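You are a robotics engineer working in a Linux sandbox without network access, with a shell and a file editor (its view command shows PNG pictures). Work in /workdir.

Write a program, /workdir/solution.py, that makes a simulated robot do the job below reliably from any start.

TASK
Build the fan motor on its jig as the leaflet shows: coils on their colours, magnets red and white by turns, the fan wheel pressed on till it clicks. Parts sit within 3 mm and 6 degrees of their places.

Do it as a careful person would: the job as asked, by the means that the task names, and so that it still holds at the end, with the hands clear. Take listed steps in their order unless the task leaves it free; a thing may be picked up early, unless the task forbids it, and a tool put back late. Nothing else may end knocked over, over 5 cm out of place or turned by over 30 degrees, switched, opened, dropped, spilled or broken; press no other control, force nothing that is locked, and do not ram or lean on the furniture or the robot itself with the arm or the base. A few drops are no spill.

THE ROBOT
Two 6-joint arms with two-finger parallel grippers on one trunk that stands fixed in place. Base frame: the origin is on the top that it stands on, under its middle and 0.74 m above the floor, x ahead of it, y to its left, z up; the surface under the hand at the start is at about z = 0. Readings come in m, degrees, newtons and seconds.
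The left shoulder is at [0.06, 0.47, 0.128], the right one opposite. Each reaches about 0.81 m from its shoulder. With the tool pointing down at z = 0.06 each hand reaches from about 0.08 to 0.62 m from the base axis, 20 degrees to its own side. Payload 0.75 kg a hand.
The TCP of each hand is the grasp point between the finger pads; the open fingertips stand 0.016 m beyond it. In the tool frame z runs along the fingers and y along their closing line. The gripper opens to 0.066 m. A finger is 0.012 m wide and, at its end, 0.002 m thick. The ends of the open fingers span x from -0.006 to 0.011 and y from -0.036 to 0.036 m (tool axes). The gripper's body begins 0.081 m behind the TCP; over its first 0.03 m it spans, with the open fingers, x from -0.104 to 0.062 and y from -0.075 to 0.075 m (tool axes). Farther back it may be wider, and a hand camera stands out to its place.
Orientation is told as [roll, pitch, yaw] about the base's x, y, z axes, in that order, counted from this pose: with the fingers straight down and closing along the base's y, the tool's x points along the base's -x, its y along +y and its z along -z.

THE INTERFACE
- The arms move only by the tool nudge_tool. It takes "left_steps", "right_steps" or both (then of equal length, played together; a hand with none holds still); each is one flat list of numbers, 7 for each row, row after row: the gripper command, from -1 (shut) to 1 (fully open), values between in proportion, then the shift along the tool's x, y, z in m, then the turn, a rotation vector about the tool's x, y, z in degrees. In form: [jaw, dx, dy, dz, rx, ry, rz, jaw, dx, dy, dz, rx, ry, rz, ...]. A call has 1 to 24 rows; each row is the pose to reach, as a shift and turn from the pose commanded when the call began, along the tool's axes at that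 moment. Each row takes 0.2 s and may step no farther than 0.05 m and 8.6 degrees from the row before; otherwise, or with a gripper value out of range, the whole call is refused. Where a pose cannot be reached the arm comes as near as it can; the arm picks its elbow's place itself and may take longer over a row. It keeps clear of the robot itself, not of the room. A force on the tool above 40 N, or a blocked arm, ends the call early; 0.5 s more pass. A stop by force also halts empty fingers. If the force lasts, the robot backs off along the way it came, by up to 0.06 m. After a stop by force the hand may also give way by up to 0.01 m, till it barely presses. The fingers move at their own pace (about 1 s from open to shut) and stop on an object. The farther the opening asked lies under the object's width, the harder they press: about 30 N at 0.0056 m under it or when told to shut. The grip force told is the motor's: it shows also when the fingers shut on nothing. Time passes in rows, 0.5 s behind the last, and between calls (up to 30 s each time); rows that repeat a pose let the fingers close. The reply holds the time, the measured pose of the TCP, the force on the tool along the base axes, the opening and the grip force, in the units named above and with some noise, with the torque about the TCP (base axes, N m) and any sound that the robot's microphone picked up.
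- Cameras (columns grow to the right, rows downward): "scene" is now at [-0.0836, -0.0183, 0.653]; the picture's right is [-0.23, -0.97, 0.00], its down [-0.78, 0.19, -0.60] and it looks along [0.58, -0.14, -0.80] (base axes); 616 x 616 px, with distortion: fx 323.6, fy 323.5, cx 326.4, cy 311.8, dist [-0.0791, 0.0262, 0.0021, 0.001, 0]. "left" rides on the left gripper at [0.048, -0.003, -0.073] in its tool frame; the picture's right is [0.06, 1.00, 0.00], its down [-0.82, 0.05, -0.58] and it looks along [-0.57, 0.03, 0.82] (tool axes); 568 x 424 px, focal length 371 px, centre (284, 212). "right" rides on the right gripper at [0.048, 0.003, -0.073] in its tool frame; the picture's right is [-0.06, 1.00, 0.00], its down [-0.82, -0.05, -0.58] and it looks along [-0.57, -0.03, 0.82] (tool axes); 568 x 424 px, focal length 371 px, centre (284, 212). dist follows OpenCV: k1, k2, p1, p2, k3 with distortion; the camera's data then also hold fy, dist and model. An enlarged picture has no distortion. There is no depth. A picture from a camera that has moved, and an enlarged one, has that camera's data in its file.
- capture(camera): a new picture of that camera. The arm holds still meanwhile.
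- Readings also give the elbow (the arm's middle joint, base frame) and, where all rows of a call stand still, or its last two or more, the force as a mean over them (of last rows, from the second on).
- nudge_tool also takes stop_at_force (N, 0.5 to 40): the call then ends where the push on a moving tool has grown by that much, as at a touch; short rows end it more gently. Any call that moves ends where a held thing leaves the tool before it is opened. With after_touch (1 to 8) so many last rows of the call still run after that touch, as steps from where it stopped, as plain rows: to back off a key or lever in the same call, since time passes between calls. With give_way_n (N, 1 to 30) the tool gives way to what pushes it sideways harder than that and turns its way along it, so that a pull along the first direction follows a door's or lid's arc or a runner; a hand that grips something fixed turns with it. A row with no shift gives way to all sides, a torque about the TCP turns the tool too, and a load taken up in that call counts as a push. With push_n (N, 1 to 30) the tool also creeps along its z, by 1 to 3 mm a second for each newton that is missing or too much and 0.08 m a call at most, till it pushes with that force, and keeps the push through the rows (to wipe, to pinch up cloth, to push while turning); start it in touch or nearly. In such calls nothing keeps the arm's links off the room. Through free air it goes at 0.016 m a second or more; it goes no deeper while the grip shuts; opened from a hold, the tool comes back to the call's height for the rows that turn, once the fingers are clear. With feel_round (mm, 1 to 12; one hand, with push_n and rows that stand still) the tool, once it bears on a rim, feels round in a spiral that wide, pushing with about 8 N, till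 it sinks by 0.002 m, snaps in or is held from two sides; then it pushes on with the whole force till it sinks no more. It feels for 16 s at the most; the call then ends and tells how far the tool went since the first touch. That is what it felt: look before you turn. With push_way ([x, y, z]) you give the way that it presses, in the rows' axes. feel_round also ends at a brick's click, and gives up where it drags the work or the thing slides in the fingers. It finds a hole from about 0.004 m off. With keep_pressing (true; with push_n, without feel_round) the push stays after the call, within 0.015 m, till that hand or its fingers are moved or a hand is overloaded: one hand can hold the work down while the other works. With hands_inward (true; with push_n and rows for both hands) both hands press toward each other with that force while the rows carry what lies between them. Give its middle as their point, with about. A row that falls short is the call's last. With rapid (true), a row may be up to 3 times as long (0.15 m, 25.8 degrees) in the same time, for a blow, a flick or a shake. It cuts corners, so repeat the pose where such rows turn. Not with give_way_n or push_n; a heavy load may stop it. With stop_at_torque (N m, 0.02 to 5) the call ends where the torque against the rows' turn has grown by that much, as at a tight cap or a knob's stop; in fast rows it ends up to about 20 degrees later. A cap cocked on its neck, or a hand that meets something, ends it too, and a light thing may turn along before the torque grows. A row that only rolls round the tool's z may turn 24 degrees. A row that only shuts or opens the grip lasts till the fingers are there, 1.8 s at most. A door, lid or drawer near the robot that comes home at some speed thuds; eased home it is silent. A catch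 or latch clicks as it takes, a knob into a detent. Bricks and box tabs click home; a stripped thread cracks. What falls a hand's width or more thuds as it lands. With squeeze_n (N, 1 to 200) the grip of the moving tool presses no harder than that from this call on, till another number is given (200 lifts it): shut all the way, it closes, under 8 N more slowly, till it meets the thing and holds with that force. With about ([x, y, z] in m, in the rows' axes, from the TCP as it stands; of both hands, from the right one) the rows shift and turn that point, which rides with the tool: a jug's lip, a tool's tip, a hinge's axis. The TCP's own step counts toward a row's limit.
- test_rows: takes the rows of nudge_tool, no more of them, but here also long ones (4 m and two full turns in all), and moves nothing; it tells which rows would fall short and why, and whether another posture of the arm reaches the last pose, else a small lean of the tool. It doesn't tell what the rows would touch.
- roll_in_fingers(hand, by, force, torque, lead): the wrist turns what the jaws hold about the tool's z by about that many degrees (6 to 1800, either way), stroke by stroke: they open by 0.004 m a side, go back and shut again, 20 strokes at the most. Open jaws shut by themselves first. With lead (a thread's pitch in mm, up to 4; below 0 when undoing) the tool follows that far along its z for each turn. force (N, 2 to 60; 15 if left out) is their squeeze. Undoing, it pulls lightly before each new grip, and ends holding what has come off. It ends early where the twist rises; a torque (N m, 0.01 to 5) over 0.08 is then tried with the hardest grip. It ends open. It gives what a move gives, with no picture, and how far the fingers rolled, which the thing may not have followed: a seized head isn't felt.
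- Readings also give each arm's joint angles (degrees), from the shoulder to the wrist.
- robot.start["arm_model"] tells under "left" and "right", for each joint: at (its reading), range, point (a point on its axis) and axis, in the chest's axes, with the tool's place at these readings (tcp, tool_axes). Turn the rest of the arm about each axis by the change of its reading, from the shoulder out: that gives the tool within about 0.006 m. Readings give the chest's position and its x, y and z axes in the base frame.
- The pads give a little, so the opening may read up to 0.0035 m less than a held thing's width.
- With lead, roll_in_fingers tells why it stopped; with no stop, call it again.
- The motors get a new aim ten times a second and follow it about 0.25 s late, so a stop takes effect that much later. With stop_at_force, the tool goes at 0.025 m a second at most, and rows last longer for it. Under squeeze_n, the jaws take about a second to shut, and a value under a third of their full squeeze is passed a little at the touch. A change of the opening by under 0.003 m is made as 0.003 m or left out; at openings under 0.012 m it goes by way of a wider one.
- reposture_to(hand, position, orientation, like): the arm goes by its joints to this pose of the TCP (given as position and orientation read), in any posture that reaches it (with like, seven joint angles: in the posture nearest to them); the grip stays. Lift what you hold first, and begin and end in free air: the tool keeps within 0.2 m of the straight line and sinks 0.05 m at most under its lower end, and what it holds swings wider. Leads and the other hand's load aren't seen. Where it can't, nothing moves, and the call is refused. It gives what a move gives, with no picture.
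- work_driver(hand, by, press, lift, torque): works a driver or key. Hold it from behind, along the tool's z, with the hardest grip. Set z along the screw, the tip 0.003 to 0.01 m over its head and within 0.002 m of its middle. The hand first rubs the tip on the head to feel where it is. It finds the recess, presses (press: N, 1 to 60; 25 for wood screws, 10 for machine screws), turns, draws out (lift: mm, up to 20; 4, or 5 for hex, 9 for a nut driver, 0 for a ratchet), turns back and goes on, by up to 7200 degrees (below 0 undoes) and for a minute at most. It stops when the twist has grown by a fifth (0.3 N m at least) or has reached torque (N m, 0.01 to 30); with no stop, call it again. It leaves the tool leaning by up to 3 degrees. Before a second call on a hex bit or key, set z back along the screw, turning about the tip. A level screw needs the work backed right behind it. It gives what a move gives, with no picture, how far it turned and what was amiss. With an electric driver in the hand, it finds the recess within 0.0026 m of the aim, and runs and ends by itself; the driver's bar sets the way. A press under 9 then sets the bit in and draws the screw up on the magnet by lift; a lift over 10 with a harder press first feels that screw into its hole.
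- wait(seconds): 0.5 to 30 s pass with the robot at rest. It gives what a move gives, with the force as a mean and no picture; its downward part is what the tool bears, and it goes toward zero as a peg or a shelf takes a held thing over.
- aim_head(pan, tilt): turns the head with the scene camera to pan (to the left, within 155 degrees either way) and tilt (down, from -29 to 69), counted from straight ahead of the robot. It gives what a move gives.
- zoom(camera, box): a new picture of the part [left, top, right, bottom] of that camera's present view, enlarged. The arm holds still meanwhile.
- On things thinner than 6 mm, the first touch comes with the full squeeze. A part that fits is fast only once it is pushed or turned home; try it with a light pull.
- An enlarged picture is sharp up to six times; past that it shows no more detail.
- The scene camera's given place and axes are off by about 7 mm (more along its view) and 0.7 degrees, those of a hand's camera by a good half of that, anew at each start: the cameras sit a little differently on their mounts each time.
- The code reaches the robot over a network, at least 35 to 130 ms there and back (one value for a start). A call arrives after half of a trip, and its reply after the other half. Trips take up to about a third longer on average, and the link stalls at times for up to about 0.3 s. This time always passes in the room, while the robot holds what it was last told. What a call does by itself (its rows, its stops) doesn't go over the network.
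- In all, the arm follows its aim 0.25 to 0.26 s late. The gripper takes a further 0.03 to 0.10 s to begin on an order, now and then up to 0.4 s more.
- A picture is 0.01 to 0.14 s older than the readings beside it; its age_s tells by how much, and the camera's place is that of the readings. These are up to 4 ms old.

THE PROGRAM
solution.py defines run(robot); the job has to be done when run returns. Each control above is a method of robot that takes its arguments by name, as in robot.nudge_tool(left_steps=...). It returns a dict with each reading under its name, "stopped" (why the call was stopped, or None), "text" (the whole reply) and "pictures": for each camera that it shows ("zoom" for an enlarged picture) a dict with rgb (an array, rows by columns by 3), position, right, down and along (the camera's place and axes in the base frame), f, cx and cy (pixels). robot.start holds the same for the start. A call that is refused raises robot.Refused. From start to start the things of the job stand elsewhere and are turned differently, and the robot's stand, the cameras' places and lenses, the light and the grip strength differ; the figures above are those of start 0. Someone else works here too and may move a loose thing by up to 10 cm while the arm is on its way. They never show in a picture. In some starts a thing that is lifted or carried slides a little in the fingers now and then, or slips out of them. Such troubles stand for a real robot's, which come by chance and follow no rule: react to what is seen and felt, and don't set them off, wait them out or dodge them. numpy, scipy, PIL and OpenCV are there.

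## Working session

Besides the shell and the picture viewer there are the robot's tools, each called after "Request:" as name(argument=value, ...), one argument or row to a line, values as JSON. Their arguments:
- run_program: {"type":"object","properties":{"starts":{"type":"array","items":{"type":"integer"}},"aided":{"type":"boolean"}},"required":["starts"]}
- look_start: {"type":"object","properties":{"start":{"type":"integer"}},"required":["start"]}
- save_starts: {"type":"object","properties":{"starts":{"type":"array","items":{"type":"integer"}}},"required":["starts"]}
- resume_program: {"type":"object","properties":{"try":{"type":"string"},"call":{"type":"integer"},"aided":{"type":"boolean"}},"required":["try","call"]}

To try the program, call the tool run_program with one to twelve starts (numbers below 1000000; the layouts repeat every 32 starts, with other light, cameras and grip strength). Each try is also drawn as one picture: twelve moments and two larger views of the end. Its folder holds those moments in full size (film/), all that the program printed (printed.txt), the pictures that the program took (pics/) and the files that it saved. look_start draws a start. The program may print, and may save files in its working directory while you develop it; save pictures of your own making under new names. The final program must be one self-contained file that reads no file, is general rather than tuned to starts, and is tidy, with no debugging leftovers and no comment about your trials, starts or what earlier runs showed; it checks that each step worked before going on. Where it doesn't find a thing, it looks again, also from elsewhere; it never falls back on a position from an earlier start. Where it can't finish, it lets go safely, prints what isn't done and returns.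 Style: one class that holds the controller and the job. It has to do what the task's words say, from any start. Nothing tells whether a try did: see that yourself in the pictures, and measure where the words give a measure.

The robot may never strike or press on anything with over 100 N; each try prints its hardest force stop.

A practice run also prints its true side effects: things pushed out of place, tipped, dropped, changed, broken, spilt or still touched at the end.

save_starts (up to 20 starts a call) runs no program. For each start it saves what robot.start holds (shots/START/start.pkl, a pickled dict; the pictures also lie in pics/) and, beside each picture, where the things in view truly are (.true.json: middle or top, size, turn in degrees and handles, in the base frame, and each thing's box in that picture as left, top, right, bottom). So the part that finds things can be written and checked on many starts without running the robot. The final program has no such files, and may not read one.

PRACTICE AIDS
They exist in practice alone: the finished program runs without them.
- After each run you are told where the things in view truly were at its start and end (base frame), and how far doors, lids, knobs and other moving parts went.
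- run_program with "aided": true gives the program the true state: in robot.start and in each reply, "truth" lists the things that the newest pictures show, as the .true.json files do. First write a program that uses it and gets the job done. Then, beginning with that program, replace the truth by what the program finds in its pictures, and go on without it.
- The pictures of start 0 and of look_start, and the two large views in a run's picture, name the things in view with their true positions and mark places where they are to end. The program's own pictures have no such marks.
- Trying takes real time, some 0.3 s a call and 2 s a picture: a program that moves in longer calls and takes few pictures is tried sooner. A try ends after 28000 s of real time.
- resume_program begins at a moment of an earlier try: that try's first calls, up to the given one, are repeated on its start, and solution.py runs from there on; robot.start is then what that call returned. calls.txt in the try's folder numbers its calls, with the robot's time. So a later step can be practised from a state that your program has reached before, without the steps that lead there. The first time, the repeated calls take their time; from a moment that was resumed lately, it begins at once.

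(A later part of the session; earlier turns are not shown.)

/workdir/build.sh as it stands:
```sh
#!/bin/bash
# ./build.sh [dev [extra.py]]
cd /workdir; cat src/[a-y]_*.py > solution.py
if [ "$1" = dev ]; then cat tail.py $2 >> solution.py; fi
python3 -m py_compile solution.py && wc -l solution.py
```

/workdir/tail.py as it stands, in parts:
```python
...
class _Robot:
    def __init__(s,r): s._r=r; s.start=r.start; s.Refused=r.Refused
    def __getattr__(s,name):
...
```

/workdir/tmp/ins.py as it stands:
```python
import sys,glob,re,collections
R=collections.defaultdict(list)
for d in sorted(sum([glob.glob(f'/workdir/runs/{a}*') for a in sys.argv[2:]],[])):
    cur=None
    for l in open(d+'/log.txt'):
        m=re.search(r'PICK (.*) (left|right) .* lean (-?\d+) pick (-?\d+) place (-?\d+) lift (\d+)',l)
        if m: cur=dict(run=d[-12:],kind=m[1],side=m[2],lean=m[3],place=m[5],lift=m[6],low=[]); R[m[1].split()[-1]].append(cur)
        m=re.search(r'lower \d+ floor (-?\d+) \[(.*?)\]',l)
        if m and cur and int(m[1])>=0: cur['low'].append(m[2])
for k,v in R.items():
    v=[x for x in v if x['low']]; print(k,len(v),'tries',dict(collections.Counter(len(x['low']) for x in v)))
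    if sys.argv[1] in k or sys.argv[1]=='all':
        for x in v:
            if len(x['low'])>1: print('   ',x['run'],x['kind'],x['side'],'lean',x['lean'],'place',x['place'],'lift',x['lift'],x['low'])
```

Request:
run_program(
  starts=[12,13,14,15,16],
)

```text
start 12: the program ran to its end; ended at 337 s after 297 calls; force stops 0; side effects: none; picture: runs/035_start12/film.png
truly, at the start (base frame, m): stator board middle [0.394, 0.056, 0.017], turned 86.0 degrees; red coil middle [0.17, 0.046, 0.008], turned -57.0 degrees; yellow coil middle [0.32, 0.179, 0.008], turned 127.0 degrees; blue coil middle [0.258, 0.218, 0.008], turned -156.0 degrees; red coil middle [0.206, 0.225, 0.008], turned 156.0 degrees; yellow coil middle [0.498, 0.229, 0.008], turned 123.0 degrees; blue coil middle [0.24, 0.288, 0.008], turned 103.0 degrees; red coil middle [0.37, 0.395, 0.008], turned -134.0 degrees; yellow coil middle [0.186, 0.401, 0.008], turned 56.0 degrees; blue coil middle [0.302, 0.401, 0.008], turned 11.0 degrees; double row bearing middle [0.136, 0.144, 0.006], turned 151.0 degrees; rotor disc middle [0.181, -0.113, 0.014], turned 29.0 degrees; red magnet middle [0.112, -0.333, 0.007], turned 12.0 degrees; white magnet middle [0.355, -0.441, 0.007], turned -132.0 degrees; red magnet middle [0.303, -0.418, 0.007], turned 133.0 degrees; white magnet middle [0.209, -0.483, 0.007], turned -114.0 degrees
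truly, at the end (base frame, m): stator board middle [0.34, -0.1, 0.029], turned -90.0 degrees; red coil middle [0.302, -0.101, 0.025], turned -67.0 degrees; yellow coil middle [0.375, -0.114, 0.025], turned -93.0 degrees; blue coil middle [0.258, 0.218, 0.008], turned -156.0 degrees; red coil middle [0.359, -0.133, 0.025], turned -15.0 degrees; yellow coil middle [0.311, -0.125, 0.025], turned 82.0 degrees; blue coil middle [0.24, 0.288, 0.008], turned 103.0 degrees; red coil middle [0.359, -0.068, 0.025], turned -144.0 degrees; yellow coil middle [0.186, 0.401, 0.008], turned 56.0 degrees; blue coil middle [0.302, 0.401, 0.008], turned 11.0 degrees; double row bearing middle [0.136, 0.144, 0.006], turned 151.0 degrees; rotor disc middle [0.181, -0.113, 0.014], turned 29.0 degrees; red magnet middle [0.112, -0.333, 0.007], turned 12.0 degrees; white magnet middle [0.355, -0.441, 0.007], turned -132.0 degrees; red magnet middle [0.303, -0.418, 0.007], turned 133.0 degrees; white magnet middle [0.209, -0.483, 0.007], turned -114.0 degrees
Not done: 1 x yellow coil on the stator board, 3 x blue coil on the stator board, 1 x bearing on the stator board, 1 x rotor disc on the stator board, 3 x red magnet on the rotor disc, 3 x white magnet on the rotor disc, 1 x fan wheel on the rotor disc, fan wheel pressed home.
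t=403 built 7 clicked False notseated 6 setdown 0

start 13: the program ran to its end; ended at 305 s after 275 calls; force stops 0; side effects: none; picture: runs/035_start13/film.png
truly, at the start (base frame, m): stator board middle [0.161, 0.098, 0.017], turned -10.0 degrees; red coil middle [0.285, 0.128, 0.008], turned 154.0 degrees; yellow coil middle [0.328, 0.161, 0.008], turned 14.0 degrees; blue coil middle [0.483, 0.096, 0.008], turned 44.0 degrees; red coil middle [0.39, 0.191, 0.008], turned -122.0 degrees; yellow coil middle [0.428, 0.263, 0.008], turned 123.0 degrees; blue coil middle [0.197, 0.342, 0.008], turned 177.0 degrees; red coil middle [0.382, 0.271, 0.008], turned 140.0 degrees; yellow coil middle [0.224, 0.271, 0.008], turned 49.0 degrees; blue coil middle [0.264, 0.348, 0.008], turned 154.0 degrees; double row bearing middle [0.189, -0.041, 0.006], turned 74.0 degrees; rotor disc middle [0.465, -0.054, 0.014], turned 63.0 degrees; red magnet middle [0.139, -0.344, 0.007], turned -160.0 degrees; white magnet middle [0.25, -0.369, 0.007], turned 139.0 degrees; red magnet middle [0.417, -0.378, 0.007], turned 173.0 degrees; white magnet middle [0.291, -0.333, 0.007], turned 98.0 degrees
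truly, at the end (base frame, m): stator board middle [0.34, -0.051, 0.029], turned -90.0 degrees; red coil middle [0.36, -0.083, 0.025], turned 124.0 degrees; yellow coil middle [0.376, -0.064, 0.025], turned -26.0 degrees; blue coil middle [0.483, 0.096, 0.008], turned 44.0 degrees; red coil middle [0.359, -0.018, 0.025], turned -102.0 degrees; yellow coil middle [0.428, 0.263, 0.008], turned 123.0 degrees; blue coil middle [0.197, 0.342, 0.008], turned 177.0 degrees; red coil middle [0.302, -0.051, 0.025], turned 100.0 degrees; yellow coil middle [0.311, -0.075, 0.025], turned 39.0 degrees; blue coil middle [0.264, 0.348, 0.008], turned 154.0 degrees; double row bearing middle [0.189, -0.041, 0.006], turned 74.0 degrees; rotor disc middle [0.465, -0.054, 0.014], turned 63.0 degrees; red magnet middle [0.139, -0.344, 0.007], turned -160.0 degrees; white magnet middle [0.25, -0.369, 0.007], turned 139.0 degrees; red magnet middle [0.417, -0.378, 0.007], turned 173.0 degrees; white magnet middle [0.291, -0.333, 0.007], turned 98.0 degrees
Not done: 1 x yellow coil on the stator board, 3 x blue coil on the stator board, 1 x bearing on the stator board, 1 x rotor disc on the stator board, 3 x red magnet on the rotor disc, 3 x white magnet on the rotor disc, 1 x fan wheel on the rotor disc, fan wheel pressed home.
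t=385 built 7 clicked False notseated 6 setdown 0

start 14: the program ran to its end; ended at 283 s after 277 calls; force stops 0; side effects: none; picture: runs/035_start14/film.png
truly, at the start (base frame, m): stator board middle [0.145, 0.045, 0.017], turned 3.0 degrees; red coil middle [0.24, 0.312, 0.008], turned 146.0 degrees; yellow coil middle [0.367, 0.118, 0.008], turned -98.0 degrees; blue coil middle [0.394, 0.192, 0.008], turned -90.0 degrees; red coil middle [0.385, 0.268, 0.008], turned -116.0 degrees; yellow coil middle [0.333, 0.374, 0.008], turned -130.0 degrees; blue coil middle [0.169, 0.31, 0.008], turned -67.0 degrees; red coil middle [0.341, 0.313, 0.008], turned 64.0 degrees; yellow coil middle [0.113, 0.283, 0.008], turned 118.0 degrees; blue coil middle [0.376, 0.426, 0.008], turned -87.0 degrees; double row bearing middle [0.5, 0.319, 0.006], turned 96.0 degrees; rotor disc middle [0.247, -0.139, 0.014], turned -9.0 degrees; red magnet middle [0.254, -0.235, 0.007], turned -79.0 degrees; white magnet middle [0.127, -0.335, 0.007], turned 73.0 degrees; red magnet middle [0.211, -0.228, 0.007], turned -104.0 degrees; white magnet middle [0.376, -0.432, 0.007], turned 36.0 degrees
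truly, at the end (base frame, m): stator board middle [0.34, 0.001, 0.029], turned -90.0 degrees; red coil middle [0.359, -0.032, 0.025], turned 164.0 degrees; yellow coil middle [0.376, -0.012, 0.025], turned -138.0 degrees; blue coil middle [0.394, 0.192, 0.008], turned -90.0 degrees; red coil middle [0.359, 0.033, 0.025], turned -95.0 degrees; yellow coil middle [0.311, -0.023, 0.025], turned -169.0 degrees; blue coil middle [0.169, 0.31, 0.008], turned -67.0 degrees; red coil middle [0.302, 0.001, 0.025], turned 24.0 degrees; yellow coil middle [0.113, 0.283, 0.008], turned 118.0 degrees; blue coil middle [0.376, 0.426, 0.008], turned -87.0 degrees; double row bearing middle [0.5, 0.319, 0.006], turned 96.0 degrees; rotor disc middle [0.247, -0.139, 0.014], turned -9.0 degrees; red magnet middle [0.254, -0.235, 0.007], turned -79.0 degrees; white magnet middle [0.127, -0.335, 0.007], turned 73.0 degrees; red magnet middle [0.211, -0.228, 0.007], turned -104.0 degrees; white magnet middle [0.376, -0.432, 0.007], turned 36.0 degrees
Not done: 1 x yellow coil on the stator board, 3 x blue coil on the stator board, 1 x bearing on the stator board, 1 x rotor disc on the stator board, 3 x red magnet on the rotor disc, 3 x white magnet on the rotor disc, 1 x fan wheel on the rotor disc, fan wheel pressed home.
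t=368 built 7 clicked False notseated 6 setdown 0

start 15: the program ran to its end; ended at 353 s after 222 calls; force stops 0; side effects: none; picture: runs/035_start15/film.png
truly, at the start (base frame, m): stator board middle [0.216, 0.052, 0.017], turned -27.0 degrees; red coil middle [0.17, 0.187, 0.008], turned 119.0 degrees; yellow coil middle [0.337, 0.202, 0.008], turned 81.0 degrees; blue coil middle [0.483, 0.236, 0.008], turned 12.0 degrees; red coil middle [0.368, 0.123, 0.008], turned -52.0 degrees; yellow coil middle [0.389, 0.245, 0.008], turned -111.0 degrees; blue coil middle [0.224, 0.251, 0.008], turned 30.0 degrees; red coil middle [0.462, 0.288, 0.008], turned 167.0 degrees; yellow coil middle [0.204, 0.383, 0.008], turned 82.0 degrees; blue coil middle [0.256, 0.362, 0.008], turned 137.0 degrees; double row bearing middle [0.313, -0.2, 0.006], turned -82.0 degrees; rotor disc middle [0.106, -0.225, 0.014], turned 175.0 degrees; red magnet middle [0.237, -0.411, 0.007], turned -77.0 degrees; white magnet middle [0.29, -0.518, 0.007], turned 138.0 degrees; red magnet middle [0.26, -0.337, 0.007], turned -70.0 degrees; white magnet middle [0.375, -0.401, 0.007], turned -6.0 degrees
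truly, at the end (base frame, m): stator board middle [0.34, -0.099, 0.029], turned -90.0 degrees; red coil middle [0.359, -0.132, 0.025], turned 78.0 degrees; yellow coil middle [0.337, 0.202, 0.008], turned 81.0 degrees; blue coil middle [0.483, 0.236, 0.008], turned 12.0 degrees; red coil middle [0.302, -0.1, 0.025], turned -81.0 degrees; yellow coil middle [0.389, 0.245, 0.008], turned -111.0 degrees; blue coil middle [0.224, 0.251, 0.008], turned 30.0 degrees; red coil middle [0.359, -0.066, 0.025], turned 146.0 degrees; yellow coil middle [0.204, 0.383, 0.008], turned 82.0 degrees; blue coil middle [0.256, 0.362, 0.008], turned 137.0 degrees; double row bearing middle [0.313, -0.2, 0.006], turned -82.0 degrees; rotor disc middle [0.106, -0.225, 0.014], turned 175.0 degrees; red magnet middle [0.237, -0.411, 0.007], turned -77.0 degrees; white magnet middle [0.29, -0.518, 0.007], turned 138.0 degrees; red magnet middle [0.26, -0.337, 0.007], turned -70.0 degrees; white magnet middle [0.375, -0.401, 0.007], turned -6.0 degrees
Not done: 3 x yellow coil on the stator board, 3 x blue coil on the stator board, 1 x bearing on the stator board, 1 x rotor disc on the stator board, 3 x red magnet on the rotor disc, 3 x white magnet on the rotor disc, 1 x fan wheel on the rotor disc, fan wheel pressed home.
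t=553 built 5 clicked False notseated 4 setdown 0

start 16: the program ran to its end; ended at 284 s after 279 calls; force stops 0; side effects: none; picture: runs/035_start16/film.png
truly, at the start (base frame, m): stator board middle [0.207, 0.119, 0.017], turned 8.0 degrees; red coil middle [0.33, 0.143, 0.008], turned 165.0 degrees; yellow coil middle [0.343, 0.215, 0.008], turned -33.0 degrees; blue coil middle [0.381, 0.164, 0.008], turned -26.0 degrees; red coil middle [0.271, 0.216, 0.008], turned 12.0 degrees; yellow coil middle [0.504, 0.387, 0.008], turned 133.0 degrees; blue coil middle [0.144, 0.239, 0.008], turned -91.0 degrees; red coil middle [0.443, 0.442, 0.008], turned -160.0 degrees; yellow coil middle [0.12, 0.319, 0.008], turned -122.0 degrees; blue coil middle [0.346, 0.349, 0.008], turned -75.0 degrees; double row bearing middle [0.144, 0.011, 0.006], turned 173.0 degrees; rotor disc middle [0.149, -0.14, 0.014], turned -8.0 degrees; red magnet middle [0.24, -0.292, 0.007], turned 29.0 degrees; white magnet middle [0.152, -0.29, 0.007], turned 125.0 degrees; red magnet middle [0.268, -0.202, 0.007], turned -108.0 degrees; white magnet middle [0.161, -0.241, 0.007], turned -112.0 degrees
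truly, at the end (base frame, m): stator board middle [0.34, 0.001, 0.029], turned -90.0 degrees; red coil middle [0.302, 0.001, 0.025], turned 145.0 degrees; yellow coil middle [0.311, -0.024, 0.025], turned -54.0 degrees; blue coil middle [0.381, 0.164, 0.008], turned -26.0 degrees; red coil middle [0.358, 0.033, 0.025], turned 52.0 degrees; yellow coil middle [0.375, -0.012, 0.025], turned 43.0 degrees; blue coil middle [0.144, 0.239, 0.008], turned -91.0 degrees; red coil middle [0.358, -0.032, 0.025], turned -180.0 degrees; yellow coil middle [0.12, 0.319, 0.008], turned -122.0 degrees; blue coil middle [0.346, 0.349, 0.008], turned -75.0 degrees; double row bearing middle [0.144, 0.011, 0.006], turned 173.0 degrees; rotor disc middle [0.149, -0.14, 0.014], turned -8.0 degrees; red magnet middle [0.24, -0.292, 0.007], turned 29.0 degrees; white magnet middle [0.152, -0.29, 0.007], turned 125.0 degrees; red magnet middle [0.268, -0.202, 0.007], turned -108.0 degrees; white magnet middle [0.161, -0.241, 0.007], turned -112.0 degrees
Not done: 1 x yellow coil on the stator board, 3 x blue coil on the stator board, 1 x bearing on the stator board, 1 x rotor disc on the stator board, 3 x red magnet on the rotor disc, 3 x white magnet on the rotor disc, 1 x fan wheel on the rotor disc, fan wheel pressed home.
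t=372 built 7 clicked False notseated 6 setdown 0
```

```bash
cd /workdir; for s in 12 14 15; do echo == $s; grep -vE "lock|settle|lower|gap " runs/035_start$s/log.txt | cut -c1-220 | tail -42; done
```

```text
== 12
       ~~~~~~~~~~~~^^^^^^^^^^^^^^^^^^^^^^^^^^^^^^^^^^
  File "solution.py", line 1601, in g
    if after: after(s,r,_N[0]-n,*a,**k)
              ~~~~~^^^^^^^^^^^^^^^^^^^^
  File "solution.py", line 1614, in <lambda>
    _wrap('confirm',lambda s,r,n,arm,view,parts:[_say('NOT SEATED' if any(p is x for x in r) else 'SEATED',p.kind,_f(p.T[:3,3]),int(yaw_of(p.T)),_truth(s,p)) for p in parts if len(parts)==1 or any(p is x for x in r)])
                                                                                                                                                 ~~~~~~^^^^^
  File "solution.py", line 1612, in _truth
    t=[t for t in getattr(s.robot,'truth',[]) if part.kind.split()[-1] in t['name'] and norm(np.subtract(t['centre'][:2],part.T[:2,3]))<.02+.02*(not part.model.small)]
                  ~~~~~~~^^^^^^^^^^^^^^^^^^^^
TypeError: 'function' object is not iterable

#250 FREE_HANDS [('left', None, 65.5), ('right', None, 65.5)]
#263 survey missing [] [('jig', '[326 -107]', 0), ('fan wheel', '[455 -314]', 2), ('rotor disc', '[166 -121]', 0), ('white magnet', '[344 -453]', 0), ('red magnet', '[434 -462]', 0), ('red magnet', '[99 -346]', 0), ('yel
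#267 PICK yellow coil left [307 172 0] cost 6.0 lean -30 pick -50 place 90 lift 0 t=359
#294 PRINT Trouble: 'function' object is not iterable.
#294 Traceback (most recent call last):
  File "solution.py", line 1538, in build
    self.do_step(self.steps_left()[0])
    ~~~~~~~~~~~~^^^^^^^^^^^^^^^^^^^^^^
  File "solution.py", line 1599, in g
    try: r=f(s,*a,**k)
           ~^^^^^^^^^^
  File "solution.py", line 1496, in do_step
    if self.confirm(arm, self.look(arm), [plan.part]):
       ~~~~~~~~~~~~^^^^^^^^^^^^^^^^^^^^^^^^^^^^^^^^^^
  File "solution.py", line 1601, in g
    if after: after(s,r,_N[0]-n,*a,**k)
              ~~~~~^^^^^^^^^^^^^^^^^^^^
  File "solution.py", line 1614, in <lambda>
    _wrap('confirm',lambda s,r,n,arm,view,parts:[_say('NOT SEATED' if any(p is x for x in r) else 'SEATED',p.kind,_f(p.T[:3,3]),int(yaw_of(p.T)),_truth(s,p)) for p in parts if len(parts)==1 or any(p is x for x in r)])
                                                                                                                                                 ~~~~~~^^^^^
  File "solution.py", line 1612, in _truth
    t=[t for t in getattr(s.robot,'truth',[]) if part.kind.split()[-1] in t['name'] and norm(np.subtract(t['centre'][:2],part.T[:2,3]))<.02+.02*(not part.model.small)]
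                  ~~~~~~~^^^^^^^^^^^^^^^^^^^^
TypeError: 'function' object is not iterable

#294 FREE_HANDS [('left', None, 65.5), ('right', None, 65.5)]
#297 PRINT Not done: 1 x yellow coil on the stator board, 3 x blue coil on the stator board, 1 x bearing on the stator board, 1 x rotor disc on the stator board, 3 x red magnet on the rotor disc, 3 x white magnet on the 
#297 left cal [-0.1 0.1 -0.2 0.2 0.8 1.8 0.1 -0.4] [-10.5 -6.5 0.9 -0.6 0.4 0.0] bias [0.00 0.00 0.00 0.02 0.01 -0.04]
#297 right cal [0.9 -0.2 0.3 -2.3 -2.2 -0.8 0.1 -0.7] [-20.9 -7.2 -0.4 -1.5 -0.1 -0.0] bias [0.00 0.00 0.00 0.00 0.00 0.00]
#297 PRINT t=403 built 7 clicked False notseated 6 setdown 0
== 14
                                                                                                                                                 ~~~~~~^^^^^
  File "solution.py", line 1612, in _truth
    t=[t for t in getattr(s.robot,'truth',[]) if part.kind.split()[-1] in t['name'] and norm(np.subtract(t['centre'][:2],part.T[:2,3]))<.02+.02*(not part.model.small)]
                  ~~~~~~~^^^^^^^^^^^^^^^^^^^^
TypeError: 'function' object is not iterable

#228 FREE_HANDS [('left', None, 66.0), ('right', None, 65.6)]
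#241 survey missing [] [('jig', '[344 -12]', 0), ('fan wheel', '[425 -178]', -1), ('rotor disc', '[251 -152]', 21), ('white magnet', '[385 -450]', 0), ('white magnet', '[131 -351]', 0), ('red magnet', '[215 -243]', 0), (
#243   TEXT test_rows None ["left hand would fall short: row 12 (row 12: the arm would meet the robot's body; short by 0.01 m and 0.0 degrees; no clear posture reaches the last pose from here; it does with the tool turne
#244   TEXT test_rows None ["left hand would fall short: row 12 (row 12: the arm would meet the robot's body; short by 0.01 m and 0.0 degrees; no clear posture reaches the last pose from here; it does with the tool turne
#245   TEXT test_rows None ["left hand would fall short: row 12 (row 12: the arm would meet the robot's body; short by 0.01 m and 0.0 degrees; no clear posture reaches the last pose from here; it does with the tool turne
#246   TEXT test_rows None ["left hand would fall short: row 12 (row 12: the arm would meet the robot's body; short by 0.007 m and 0.0 degrees; no clear posture reaches the last pose from here; it does with the tool turn
#247   TEXT test_rows None ["left hand would fall short: row 12 (row 12: the arm would meet the robot's body; short by 0.007 m and 0.0 degrees; no clear posture reaches the last pose from here; it does with the tool turn
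#248   TEXT test_rows None ["left hand would fall short: row 12 (row 12: the arm would meet the robot's body; short by 0.007 m and 0.0 degrees; no clear posture reaches the last pose from here; it does with the tool turn
#251 PICK yellow coil left [371 105 -0] cost 0.9 lean 15 pick -50 place -90 lift 0 t=339
#274 PRINT Trouble: 'function' object is not iterable.
#274 Traceback (most recent call last):
  File "solution.py", line 1538, in build
    self.do_step(self.steps_left()[0])
    ~~~~~~~~~~~~^^^^^^^^^^^^^^^^^^^^^^
  File "solution.py", line 1599, in g
    try: r=f(s,*a,**k)
           ~^^^^^^^^^^
  File "solution.py", line 1496, in do_step
    if self.confirm(arm, self.look(arm), [plan.part]):
       ~~~~~~~~~~~~^^^^^^^^^^^^^^^^^^^^^^^^^^^^^^^^^^
  File "solution.py", line 1601, in g
    if after: after(s,r,_N[0]-n,*a,**k)
              ~~~~~^^^^^^^^^^^^^^^^^^^^
  File "solution.py", line 1614, in <lambda>
    _wrap('confirm',lambda s,r,n,arm,view,parts:[_say('NOT SEATED' if any(p is x for x in r) else 'SEATED',p.kind,_f(p.T[:3,3]),int(yaw_of(p.T)),_truth(s,p)) for p in parts if len(parts)==1 or any(p is x for x in r)])
                                                                                                                                                 ~~~~~~^^^^^
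  File "solution.py", line 1612, in _truth
    t=[t for t in getattr(s.robot,'truth',[]) if part.kind.split()[-1] in t['name'] and norm(np.subtract(t['centre'][:2],part.T[:2,3]))<.02+.02*(not part.model.small)]
                  ~~~~~~~^^^^^^^^^^^^^^^^^^^^
TypeError: 'function' object is not iterable

#274 FREE_HANDS [('left', None, 65.6), ('right', None, 65.6)]
#277 PRINT Not done: 1 x yellow coil on the stator board, 3 x blue coil on the stator board, 1 x bearing on the stator board, 1 x rotor disc on the stator board, 3 x red magnet on the rotor disc, 3 x white magnet on the 
#277 left cal [-0.3 0.1 -0.2 1.5 0.0 0.2 -0.1 0.2] [2.3 -14.2 1.3 -1.1 -0.1 -0.2] bias [0.00 -0.02 0.01 -0.02 0.04 -0.02]
#277 right cal [0.2 -0.4 -0.2 -0.2 -0.5 -1.4 0.5 0.1] [2.8 -12.4 1.4 -0.4 -0.1 -0.1] bias [0.00 0.00 0.00 0.00 0.00 0.00]
#277 PRINT t=368 built 7 clicked False notseated 6 setdown 0
== 15
       ~~~~~~~~~~~~^^^^^^^^^^^^^^^^^^^^^^^^^^^^^^^^^^
  File "solution.py", line 1601, in g
    if after: after(s,r,_N[0]-n,*a,**k)
              ~~~~~^^^^^^^^^^^^^^^^^^^^
  File "solution.py", line 1614, in <lambda>
    _wrap('confirm',lambda s,r,n,arm,view,parts:[_say('NOT SEATED' if any(p is x for x in r) else 'SEATED',p.kind,_f(p.T[:3,3]),int(yaw_of(p.T)),_truth(s,p)) for p in parts if len(parts)==1 or any(p is x for x in r)])
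                                                                                                                                                 ~~~~~~^^^^^
  File "solution.py", line 1612, in _truth
    t=[t for t in getattr(s.robot,'truth',[]) if part.kind.split()[-1] in t['name'] and norm(np.subtract(t['centre'][:2],part.T[:2,3]))<.02+.02*(not part.model.small)]
                  ~~~~~~~^^^^^^^^^^^^^^^^^^^^
TypeError: 'function' object is not iterable

#177 FREE_HANDS [('left', None, 65.9), ('right', None, 65.7)]
#190 survey missing [] [('jig', '[341 -104]', 0), ('fan wheel', '[435 -246]', 36), ('rotor disc', '[104 -232]', 25), ('white magnet', '[453 -394]', 0), ('white magnet', '[380 -411]', 0), ('red magnet', '[239 -422]', 0), 
#193 PICK red coil left [464 284 -0] cost 3.0 lean 21 pick -30 place -50 lift 6 t=526
#219 PRINT Trouble: 'function' object is not iterable.
#219 Traceback (most recent call last):
  File "solution.py", line 1538, in build
    self.do_step(self.steps_left()[0])
    ~~~~~~~~~~~~^^^^^^^^^^^^^^^^^^^^^^
  File "solution.py", line 1599, in g
    try: r=f(s,*a,**k)
           ~^^^^^^^^^^
  File "solution.py", line 1496, in do_step
    if self.confirm(arm, self.look(arm), [plan.part]):
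       ~~~~~~~~~~~~^^^^^^^^^^^^^^^^^^^^^^^^^^^^^^^^^^
  File "solution.py", line 1601, in g
    if after: after(s,r,_N[0]-n,*a,**k)
              ~~~~~^^^^^^^^^^^^^^^^^^^^
  File "solution.py", line 1614, in <lambda>
    _wrap('confirm',lambda s,r,n,arm,view,parts:[_say('NOT SEATED' if any(p is x for x in r) else 'SEATED',p.kind,_f(p.T[:3,3]),int(yaw_of(p.T)),_truth(s,p)) for p in parts if len(parts)==1 or any(p is x for x in r)])
                                                                                                                                                 ~~~~~~^^^^^
  File "solution.py", line 1612, in _truth
    t=[t for t in getattr(s.robot,'truth',[]) if part.kind.split()[-1] in t['name'] and norm(np.subtract(t['centre'][:2],part.T[:2,3]))<.02+.02*(not part.model.small)]
                  ~~~~~~~^^^^^^^^^^^^^^^^^^^^
TypeError: 'function' object is not iterable

#219 FREE_HANDS [('left', None, 65.9), ('right', None, 65.7)]
#222 PRINT Not done: 3 x yellow coil on the stator board, 3 x blue coil on the stator board, 1 x bearing on the stator board, 1 x rotor disc on the stator board, 3 x red magnet on the rotor disc, 3 x white magnet on the 
#222 left cal [0.4 -0.3 -0.1 -1.6 -0.2 3.5 0.4 0.5] [2.1 -1.9 2.1 -0.2 0.3 -0.1] bias [0.00 -0.05 0.03 0.01 0.02 -0.01]
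#222 right cal [0.8 0.0 0.2 -1.2 -0.7 2.3 -0.3 -0.6] [1.0 -3.9 0.9 -1.2 -0.2 -0.1] bias [0.00 0.00 0.00 0.00 0.00 0.00]
#222 PRINT t=553 built 5 clicked False notseated 4 setdown 0
```

```bash
cd /workdir && sed -i 's/s.Refused=r.Refused$/s.Refused=r.Refused; s.truth=[]/' tail.py && grep -n "s.truth=\[\]" tail.py | cut -c1-120; grep -E "^#[0-9]+ +(PICK|SEATED|NOT|PRINT|HUNT|COMB|STAND|SETD|FREE|TEXT)" runs/035_start15/log.txt | grep -v test_rows | cut -c1-200; for s in 12 13 14 16; do grep -E "^#[0-9]+ +(PRINT|NOT)" runs/035_start$s/log.txt | grep -v iterable | cut -c1-160; done
```

```text
10:    def __init__(s,r): s._r=r; s.start=r.start; s.Refused=r.Refused; s.truth=[]
#42 PICK stator board right [216 49 -0] cost 0.3 lean 8 pick 90 place 27 lift 0 t=78
#44 PRINT Trouble: the stator board is not where it was seen.
#44 FREE_HANDS [('left', None, 66.1), ('right', None, 28.1)]
#53 PRINT Trouble: 'function' object is not iterable.
#53 FREE_HANDS [('left', None, 66.1), ('right', None, 28.1)]
#72 PICK stator board right [273 107 0] cost 2.1 lean 21 pick 80 place 18 lift 0 t=295
#97 PRINT Trouble: 'function' object is not iterable.
#97 FREE_HANDS [('left', None, 66.1), ('right', None, 66.1)]
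#115 PICK red coil left [370 118 -0] cost 1.9 lean 21 pick -50 place -80 lift 0 t=378
#139 PRINT Trouble: 'function' object is not iterable.
#139 FREE_HANDS [('left', None, 65.9), ('right', None, 66.1)]
#156 PICK red coil right [169 184 -0] cost 4.7 lean 33 pick 80 place 40 lift 3 t=454
#177 PRINT Trouble: 'function' object is not iterable.
#177 FREE_HANDS [('left', None, 65.9), ('right', None, 65.7)]
#193 PICK red coil left [464 284 -0] cost 3.0 lean 21 pick -30 place -50 lift 6 t=526
#219 PRINT Trouble: 'function' object is not iterable.
#219 FREE_HANDS [('left', None, 65.9), ('right', None, 65.7)]
#222 PRINT Not done: 3 x yellow coil on the stator board, 3 x blue coil on the stator board, 1 x bearing on the stator board, 1 x rotor disc on the stator board, 3 x red magnet on the rotor disc, 3 x 
#222 PRINT t=553 built 5 clicked False notseated 4 setdown 0
#297 PRINT Not done: 1 x yellow coil on the stator board, 3 x blue coil on the stator board, 1 x bearing on the stator board, 1 x rotor disc on the stator board
#297 PRINT t=403 built 7 clicked False notseated 6 setdown 0
#275 PRINT Not done: 1 x yellow coil on the stator board, 3 x blue coil on the stator board, 1 x bearing on the stator board, 1 x rotor disc on the stator board
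#275 PRINT t=385 built 7 clicked False notseated 6 setdown 0
#277 PRINT Not done: 1 x yellow coil on the stator board, 3 x blue coil on the stator board, 1 x bearing on the stator board, 1 x rotor disc on the stator board
#277 PRINT t=368 built 7 clicked False notseated 6 setdown 0
#279 PRINT Not done: 1 x yellow coil on the stator board, 3 x blue coil on the stator board, 1 x bearing on the stator board, 1 x rotor disc on the stator board
#279 PRINT t=372 built 7 clicked False notseated 6 setdown 0
```

```bash
cd /workdir && ./build.sh dev
```

```text
1650 solution.py
```

Request:
run_program(
  starts=[44,45,46,47,48],
)

```text
start 44: the program ran to its end; ended at 659 s after 652 calls; force stops 0; side effects: none; picture: runs/036_start44/film.png
truly, at the start (base frame, m): stator board middle [0.394, 0.056, 0.017], turned 86.0 degrees; red coil middle [0.17, 0.046, 0.008], turned -57.0 degrees; yellow coil middle [0.32, 0.179, 0.008], turned 127.0 degrees; blue coil middle [0.258, 0.218, 0.008], turned -156.0 degrees; red coil middle [0.206, 0.225, 0.008], turned 156.0 degrees; yellow coil middle [0.498, 0.229, 0.008], turned 123.0 degrees; blue coil middle [0.24, 0.288, 0.008], turned 103.0 degrees; red coil middle [0.37, 0.395, 0.008], turned -134.0 degrees; yellow coil middle [0.186, 0.401, 0.008], turned 56.0 degrees; blue coil middle [0.302, 0.401, 0.008], turned 11.0 degrees; double row bearing middle [0.136, 0.144, 0.006], turned 151.0 degrees; rotor disc middle [0.181, -0.113, 0.014], turned 29.0 degrees; red magnet middle [0.112, -0.333, 0.007], turned 12.0 degrees; white magnet middle [0.355, -0.441, 0.007], turned -132.0 degrees; red magnet middle [0.303, -0.418, 0.007], turned 133.0 degrees; white magnet middle [0.209, -0.483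, 0.007], turned -114.0 degrees
truly, at the end (base frame, m): stator board middle [0.34, -0.1, 0.029], turned -90.0 degrees; red coil middle [0.302, -0.099, 0.025], turned -67.0 degrees; yellow coil middle [0.376, -0.113, 0.025], turned -92.0 degrees; blue coil middle [0.333, -0.137, 0.025], turned -27.0 degrees; yellow coil middle [0.311, -0.124, 0.025], turned 81.0 degrees; blue coil middle [0.376, -0.087, 0.025], turned 93.0 degrees; red coil middle [0.359, -0.067, 0.025], turned -145.0 degrees; yellow coil middle [0.334, -0.062, 0.025], turned -97.0 degrees; blue coil middle [0.311, -0.075, 0.025], turned -98.0 degrees; rotor disc middle [0.34, -0.1, 0.048], turned 30.0 degrees; red magnet middle [0.34, -0.138, 0.045], turned -47.0 degrees; white magnet middle [0.307, -0.118, 0.045], turned -109.0 degrees; red magnet middle [0.373, -0.08, 0.045], turned 174.0 degrees; white magnet middle [0.372, -0.118, 0.045], turned -88.0 degrees; red magnet middle [0.307, -0.081, 0.045], turned -2.0 degrees; white magnet middle [0.34, -0.062, 0.045], turned 101.0 degrees
The fan motor is built.
t=793 built 20 clicked True notseated 0 setdown 0

start 45: the program ran to its end; ended at 656 s after 716 calls; force stops 0; side effects: none; picture: runs/036_start45/film.png
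truly, at the start (base frame, m): stator board middle [0.161, 0.098, 0.017], turned -10.0 degrees; red coil middle [0.285, 0.128, 0.008], turned 154.0 degrees; yellow coil middle [0.328, 0.161, 0.008], turned 14.0 degrees; blue coil middle [0.483, 0.096, 0.008], turned 44.0 degrees; red coil middle [0.39, 0.191, 0.008], turned -122.0 degrees; yellow coil middle [0.428, 0.263, 0.008], turned 123.0 degrees; blue coil middle [0.197, 0.342, 0.008], turned 177.0 degrees; red coil middle [0.382, 0.271, 0.008], turned 140.0 degrees; yellow coil middle [0.224, 0.271, 0.008], turned 49.0 degrees; blue coil middle [0.264, 0.348, 0.008], turned 154.0 degrees; double row bearing middle [0.189, -0.041, 0.006], turned 74.0 degrees; rotor disc middle [0.465, -0.054, 0.014], turned 63.0 degrees; red magnet middle [0.139, -0.344, 0.007], turned -160.0 degrees; white magnet middle [0.25, -0.369, 0.007], turned 139.0 degrees; red magnet middle [0.417, -0.378, 0.007], turned 173.0 degrees; white magnet middle [0.291, -0.333, 0.007], turned 98.0 degrees
truly, at the end (base frame, m): stator board middle [0.339, -0.05, 0.029], turned -90.0 degrees; red coil middle [0.358, -0.083, 0.025], turned 124.0 degrees; yellow coil middle [0.375, -0.063, 0.025], turned -26.0 degrees; blue coil middle [0.333, -0.088, 0.025], turned 53.0 degrees; red coil middle [0.358, -0.017, 0.025], turned -101.0 degrees; yellow coil middle [0.31, -0.074, 0.025], turned 82.0 degrees; blue coil middle [0.31, -0.025, 0.025], turned 56.0 degrees; red coil middle [0.302, -0.05, 0.025], turned 104.0 degrees; yellow coil middle [0.333, -0.013, 0.025], turned 89.0 degrees; blue coil middle [0.375, -0.036, 0.025], turned 123.0 degrees; double row bearing middle [0.339, -0.05, 0.041], turned 53.0 degrees; rotor disc middle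 [0.339, -0.051, 0.048], turned 91.0 degrees; red magnet middle [0.372, -0.069, 0.045], turned -171.0 degrees; white magnet middle [0.372, -0.031, 0.045], turned 158.0 degrees; white magnet middle [0.339, -0.088, 0.045], turned 117.0 degrees; red magnet middle [0.306, -0.069, 0.045], turned -96.0 degrees
The fan motor is built.
t=808 built 20 clicked True notseated 0 setdown 0

start 46: the program ran to its end; ended at 682 s after 609 calls; force stops 0; side effects: none; picture: runs/036_start46/film.png
truly, at the start (base frame, m): stator board middle [0.145, 0.045, 0.017], turned 3.0 degrees; red coil middle [0.24, 0.312, 0.008], turned 146.0 degrees; yellow coil middle [0.367, 0.118, 0.008], turned -98.0 degrees; blue coil middle [0.394, 0.192, 0.008], turned -90.0 degrees; red coil middle [0.385, 0.268, 0.008], turned -116.0 degrees; yellow coil middle [0.333, 0.374, 0.008], turned -130.0 degrees; blue coil middle [0.169, 0.31, 0.008], turned -67.0 degrees; red coil middle [0.341, 0.313, 0.008], turned 64.0 degrees; yellow coil middle [0.113, 0.283, 0.008], turned 118.0 degrees; blue coil middle [0.376, 0.426, 0.008], turned -87.0 degrees; double row bearing middle [0.5, 0.319, 0.006], turned 96.0 degrees; rotor disc middle [0.247, -0.139, 0.014], turned -9.0 degrees; red magnet middle [0.254, -0.235, 0.007], turned -79.0 degrees; white magnet middle [0.127, -0.335, 0.007], turned 73.0 degrees; red magnet middle [0.211, -0.228, 0.007], turned -104.0 degrees; white magnet middle [0.376, -0.432, 0.007], turned 36.0 degrees
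truly, at the end (base frame, m): stator board middle [0.34, 0.0, 0.029], turned -89.0 degrees; red coil middle [0.302, 0.0, 0.025], turned 117.0 degrees; yellow coil middle [0.311, -0.024, 0.025], turned -168.0 degrees; blue coil middle [0.311, 0.025, 0.025], turned -126.0 degrees; rotor disc middle [0.34, 0.001, 0.048], turned -31.0 degrees; red magnet middle [0.339, -0.037, 0.045], turned -91.0 degrees; white magnet middle [0.373, -0.019, 0.045], turned 62.0 degrees; red magnet middle [0.373, 0.019, 0.045], turned -115.0 degrees; white magnet middle [0.341, 0.039, 0.045], turned 85.0 degrees; red magnet middle [0.307, 0.02, 0.045], turned -32.0 degrees; white magnet middle [0.307, -0.017, 0.045], turned 34.0 degrees; fan wheel middle [0.34, 0.001, 0.065], turned 109.0 degrees; parts bin middle [0.695, -0.53, 0.035], turned -91.0 degrees; parts bin middle [0.695, 0.53, 0.035], turned -91.0 degrees
The fan motor is built.
t=840 built 20 clicked True notseated 0 setdown 0

start 47: the program ran to its end; ended at 782 s after 700 calls; force stops 0; side effects: none; picture: runs/036_start47/film.png
truly, at the start (base frame, m): stator board middle [0.216, 0.052, 0.017], turned -27.0 degrees; red coil middle [0.17, 0.187, 0.008], turned 119.0 degrees; yellow coil middle [0.337, 0.202, 0.008], turned 81.0 degrees; blue coil middle [0.483, 0.236, 0.008], turned 12.0 degrees; red coil middle [0.368, 0.123, 0.008], turned -52.0 degrees; yellow coil middle [0.389, 0.245, 0.008], turned -111.0 degrees; blue coil middle [0.224, 0.251, 0.008], turned 30.0 degrees; red coil middle [0.462, 0.288, 0.008], turned 167.0 degrees; yellow coil middle [0.204, 0.383, 0.008], turned 82.0 degrees; blue coil middle [0.256, 0.362, 0.008], turned 137.0 degrees; double row bearing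 middle [0.313, -0.2, 0.006], turned -82.0 degrees; rotor disc middle [0.106, -0.225, 0.014], turned 175.0 degrees; red magnet middle [0.237, -0.411, 0.007], turned -77.0 degrees; white magnet middle [0.29, -0.518, 0.007], turned 138.0 degrees; red magnet middle [0.26, -0.337, 0.007], turned -70.0 degrees; white magnet middle [0.375, -0.401, 0.007], turned -6.0 degrees
truly, at the end (base frame, m): stator board middle [0.34, -0.099, 0.029], turned -90.0 degrees; red coil middle [0.36, -0.132, 0.025], turned 77.0 degrees; yellow coil middle [0.333, -0.062, 0.025], turned 83.0 degrees; blue coil middle [0.334, -0.137, 0.025], turned -6.0 degrees; red coil middle [0.302, -0.1, 0.025], turned -47.0 degrees; yellow coil middle [0.311, -0.124, 0.025], turned -142.0 degrees; blue coil middle [0.311, -0.074, 0.025], turned -42.0 degrees; red coil middle [0.359, -0.066, 0.025], turned 156.0 degrees; yellow coil middle [0.376, -0.113, 0.025], turned -159.0 degrees; blue coil middle [0.376, -0.086, 0.025], turned 107.0 degrees; double row bearing middle [0.34, -0.099, 0.041], turned -113.0 degrees; rotor disc middle [0.341, -0.098, 0.048], turned 150.0 degrees; red magnet middle [0.341, -0.136, 0.045], turned -59.0 degrees; white magnet middle [0.308, -0.117, 0.045], turned 177.0 degrees; red magnet middle [0.373, -0.079, 0.045], turned -62.0 degrees; white magnet middle [0.341, -0.06, 0.045], turned 23.0 degrees
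The fan motor is built.
t=1007 built 20 clicked True notseated 3 setdown 0

start 48: the program ran to its end; ended at 717 s after 661 calls; force stops 0; side effects: none; picture: runs/036_start48/film.png
truly, at the start (base frame, m): stator board middle [0.207, 0.119, 0.017], turned 8.0 degrees; red coil middle [0.33, 0.143, 0.008], turned 165.0 degrees; yellow coil middle [0.343, 0.215, 0.008], turned -33.0 degrees; blue coil middle [0.381, 0.164, 0.008], turned -26.0 degrees; red coil middle [0.271, 0.216, 0.008], turned 12.0 degrees; yellow coil middle [0.504, 0.387, 0.008], turned 133.0 degrees; blue coil middle [0.144, 0.239, 0.008], turned -91.0 degrees; red coil middle [0.443, 0.442, 0.008], turned -160.0 degrees; yellow coil middle [0.12, 0.319, 0.008], turned -122.0 degrees; blue coil middle [0.346, 0.349, 0.008], turned -75.0 degrees; double row bearing middle [0.144, 0.011, 0.006], turned 173.0 degrees; rotor disc middle [0.149, -0.14, 0.014], turned -8.0 degrees; red magnet middle [0.24, -0.292, 0.007], turned 29.0 degrees; white magnet middle [0.152, -0.29, 0.007], turned 125.0 degrees; red magnet middle [0.268, -0.202, 0.007], turned -108.0 degrees; white magnet middle [0.161, -0.241, 0.007], turned -112.0 degrees
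truly, at the end (base frame, m): stator board middle [0.34, -0.001, 0.029], turned -91.0 degrees; red coil middle [0.302, -0.001, 0.025], turned 145.0 degrees; yellow coil middle [0.311, -0.025, 0.025], turned -54.0 degrees; blue coil middle [0.333, -0.038, 0.025], turned -17.0 degrees; red coil middle [0.36, 0.032, 0.025], turned 59.0 degrees; yellow coil middle [0.376, -0.015, 0.025], turned 53.0 degrees; blue coil middle [0.311, 0.024, 0.025], turned -141.0 degrees; yellow coil middle [0.334, 0.037, 0.025], turned -62.0 degrees; blue coil middle [0.376, 0.011, 0.025], turned -115.0 degrees; double row bearing middle [0.34, -0.001, 0.041], turned 151.0 degrees; rotor disc middle [0.34, -0.001, 0.048], turned -30.0 degrees; red magnet middle [0.308, 0.018, 0.045], turned 39.0 degrees; white magnet middle [0.34, 0.037, 0.045], turned 125.0 degrees; red magnet middle [0.374, 0.017, 0.045], turned -97.0 degrees; white magnet middle [0.308, -0.02, 0.045], turned 117.0 degrees; fan wheel middle [0.34, -0.001, 0.065], turned -51.0 degrees
The fan motor is built.
t=979 built 20 clicked True notseated 3 setdown 0
```

```bash
cd /workdir; for s in 44 45 46 47 48; do echo == $s; grep -E "^#[0-9]+ +(PRINT|NOT|HUNT|COMB|STAND|STOOD|SETD|PRESSED|TURNED|TEXT)" runs/036_start$s/log.txt | grep -v test_rows | cut -c1-200; done; python3 tmp/ins.py all 036 2>&1 | tail -20
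```

```text
== 44
#604 TURNED 0 -0.5 []
#647   TEXT nudge_tool None ['heard: snap']
#649 PRESSED True 15 []
#652 PRINT The fan motor is built.
#652 PRINT t=793 built 20 clicked True notseated 0 setdown 0
== 45
#654 TURNED 0 59.8 []
#711   TEXT nudge_tool None ['heard: snap']
#713 PRESSED True 18 []
#716 PRINT The fan motor is built.
#716 PRINT t=808 built 20 clicked True notseated 0 setdown 0
== 46
#564 TURNED 0 -0.5 []
#604   TEXT nudge_tool None ['heard: snap']
#606 PRESSED True 15 []
#609 PRINT The fan motor is built.
#609 PRINT t=840 built 20 clicked True notseated 0 setdown 0
== 47
#79 PRINT Trouble: the red coil is not where it was seen.
#87 HUNTED red coil [369 123 -0] -> [('[311.4 82.4 -1.4]', '', 0, 0, 1.0, [])]  t=143
#435   TEXT nudge_tool stopped in row 7 (right hand): the held thing left the tool; the commanded pose is now the measured one ['stopped in row 7 (right hand): the held thing left the tool; the comman
#435 PRINT Trouble: the right arm was stopped: stopped in row 7 (right hand): the held thing left the tool; the commanded pose is now the measured one.
#439 NOT SEATED rotor disc [269.8 -134.3 67.0] 4 []
#441 NOT SEATED rotor disc [269.8 -134.3 67.0] 4 []
#443 NOT SEATED rotor disc [269.8 -134.3 67.0] 4 []
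#443 HUNTED rotor disc [270 -134 67] -> [('[218.3 -162.1 -0.8]', '', 15, 0, 0.86, [])]  t=604
#659 TURNED 9 0.1 []
#695   TEXT nudge_tool None ['heard: snap']
#697 PRESSED True 14 []
#700 PRINT The fan motor is built.
#700 PRINT t=1007 built 20 clicked True notseated 3 setdown 0
== 48
#50   TEXT nudge_tool stopped in row 1 (left hand): the held thing left the tool; the commanded pose is now the measured one ['stopped in row 1 (left hand): the held thing left the tool; the commanded
#50 PRINT Trouble: the left arm was stopped: stopped in row 1 (left hand): the held thing left the tool; the commanded pose is now the measured one.
#59 HUNTED stator board [211 112 36] -> [('[213.0 114.0 -1.2]', '', 95, 0, 0.91, [])]  t=213
#433 NOT SEATED rotor disc [344.5 -3.5 35.2] 0 []
#433 PRINT Trouble: the rotor disc is not seen in its seat.
#436 NOT SEATED rotor disc [344.5 -3.5 35.2] 0 []
#438 NOT SEATED rotor disc [344.5 -3.5 35.2] 0 []
#440 HUNTED rotor disc [346 -5 35] -> [] built t=689
#617 TURNED 8 -0.4 []
#656   TEXT nudge_tool None ['heard: snap']
#658 PRESSED True 15 []
#661 PRINT The fan motor is built.
#661 PRINT t=979 built 20 clicked True notseated 3 setdown 0
board 5 tries {1: 5}
coil 45 tries {1: 45}
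bearing 5 tries {1: 5}
disc 5 tries {1: 5}
magnet 30 tries {1: 30}
wheel 5 tries {1: 4, 2: 1}
    /036_start45 fan wheel right lean 0 place 49 lift 0 ['0.7 0.6 5.9', '0.5 -0.1 0.3']
```

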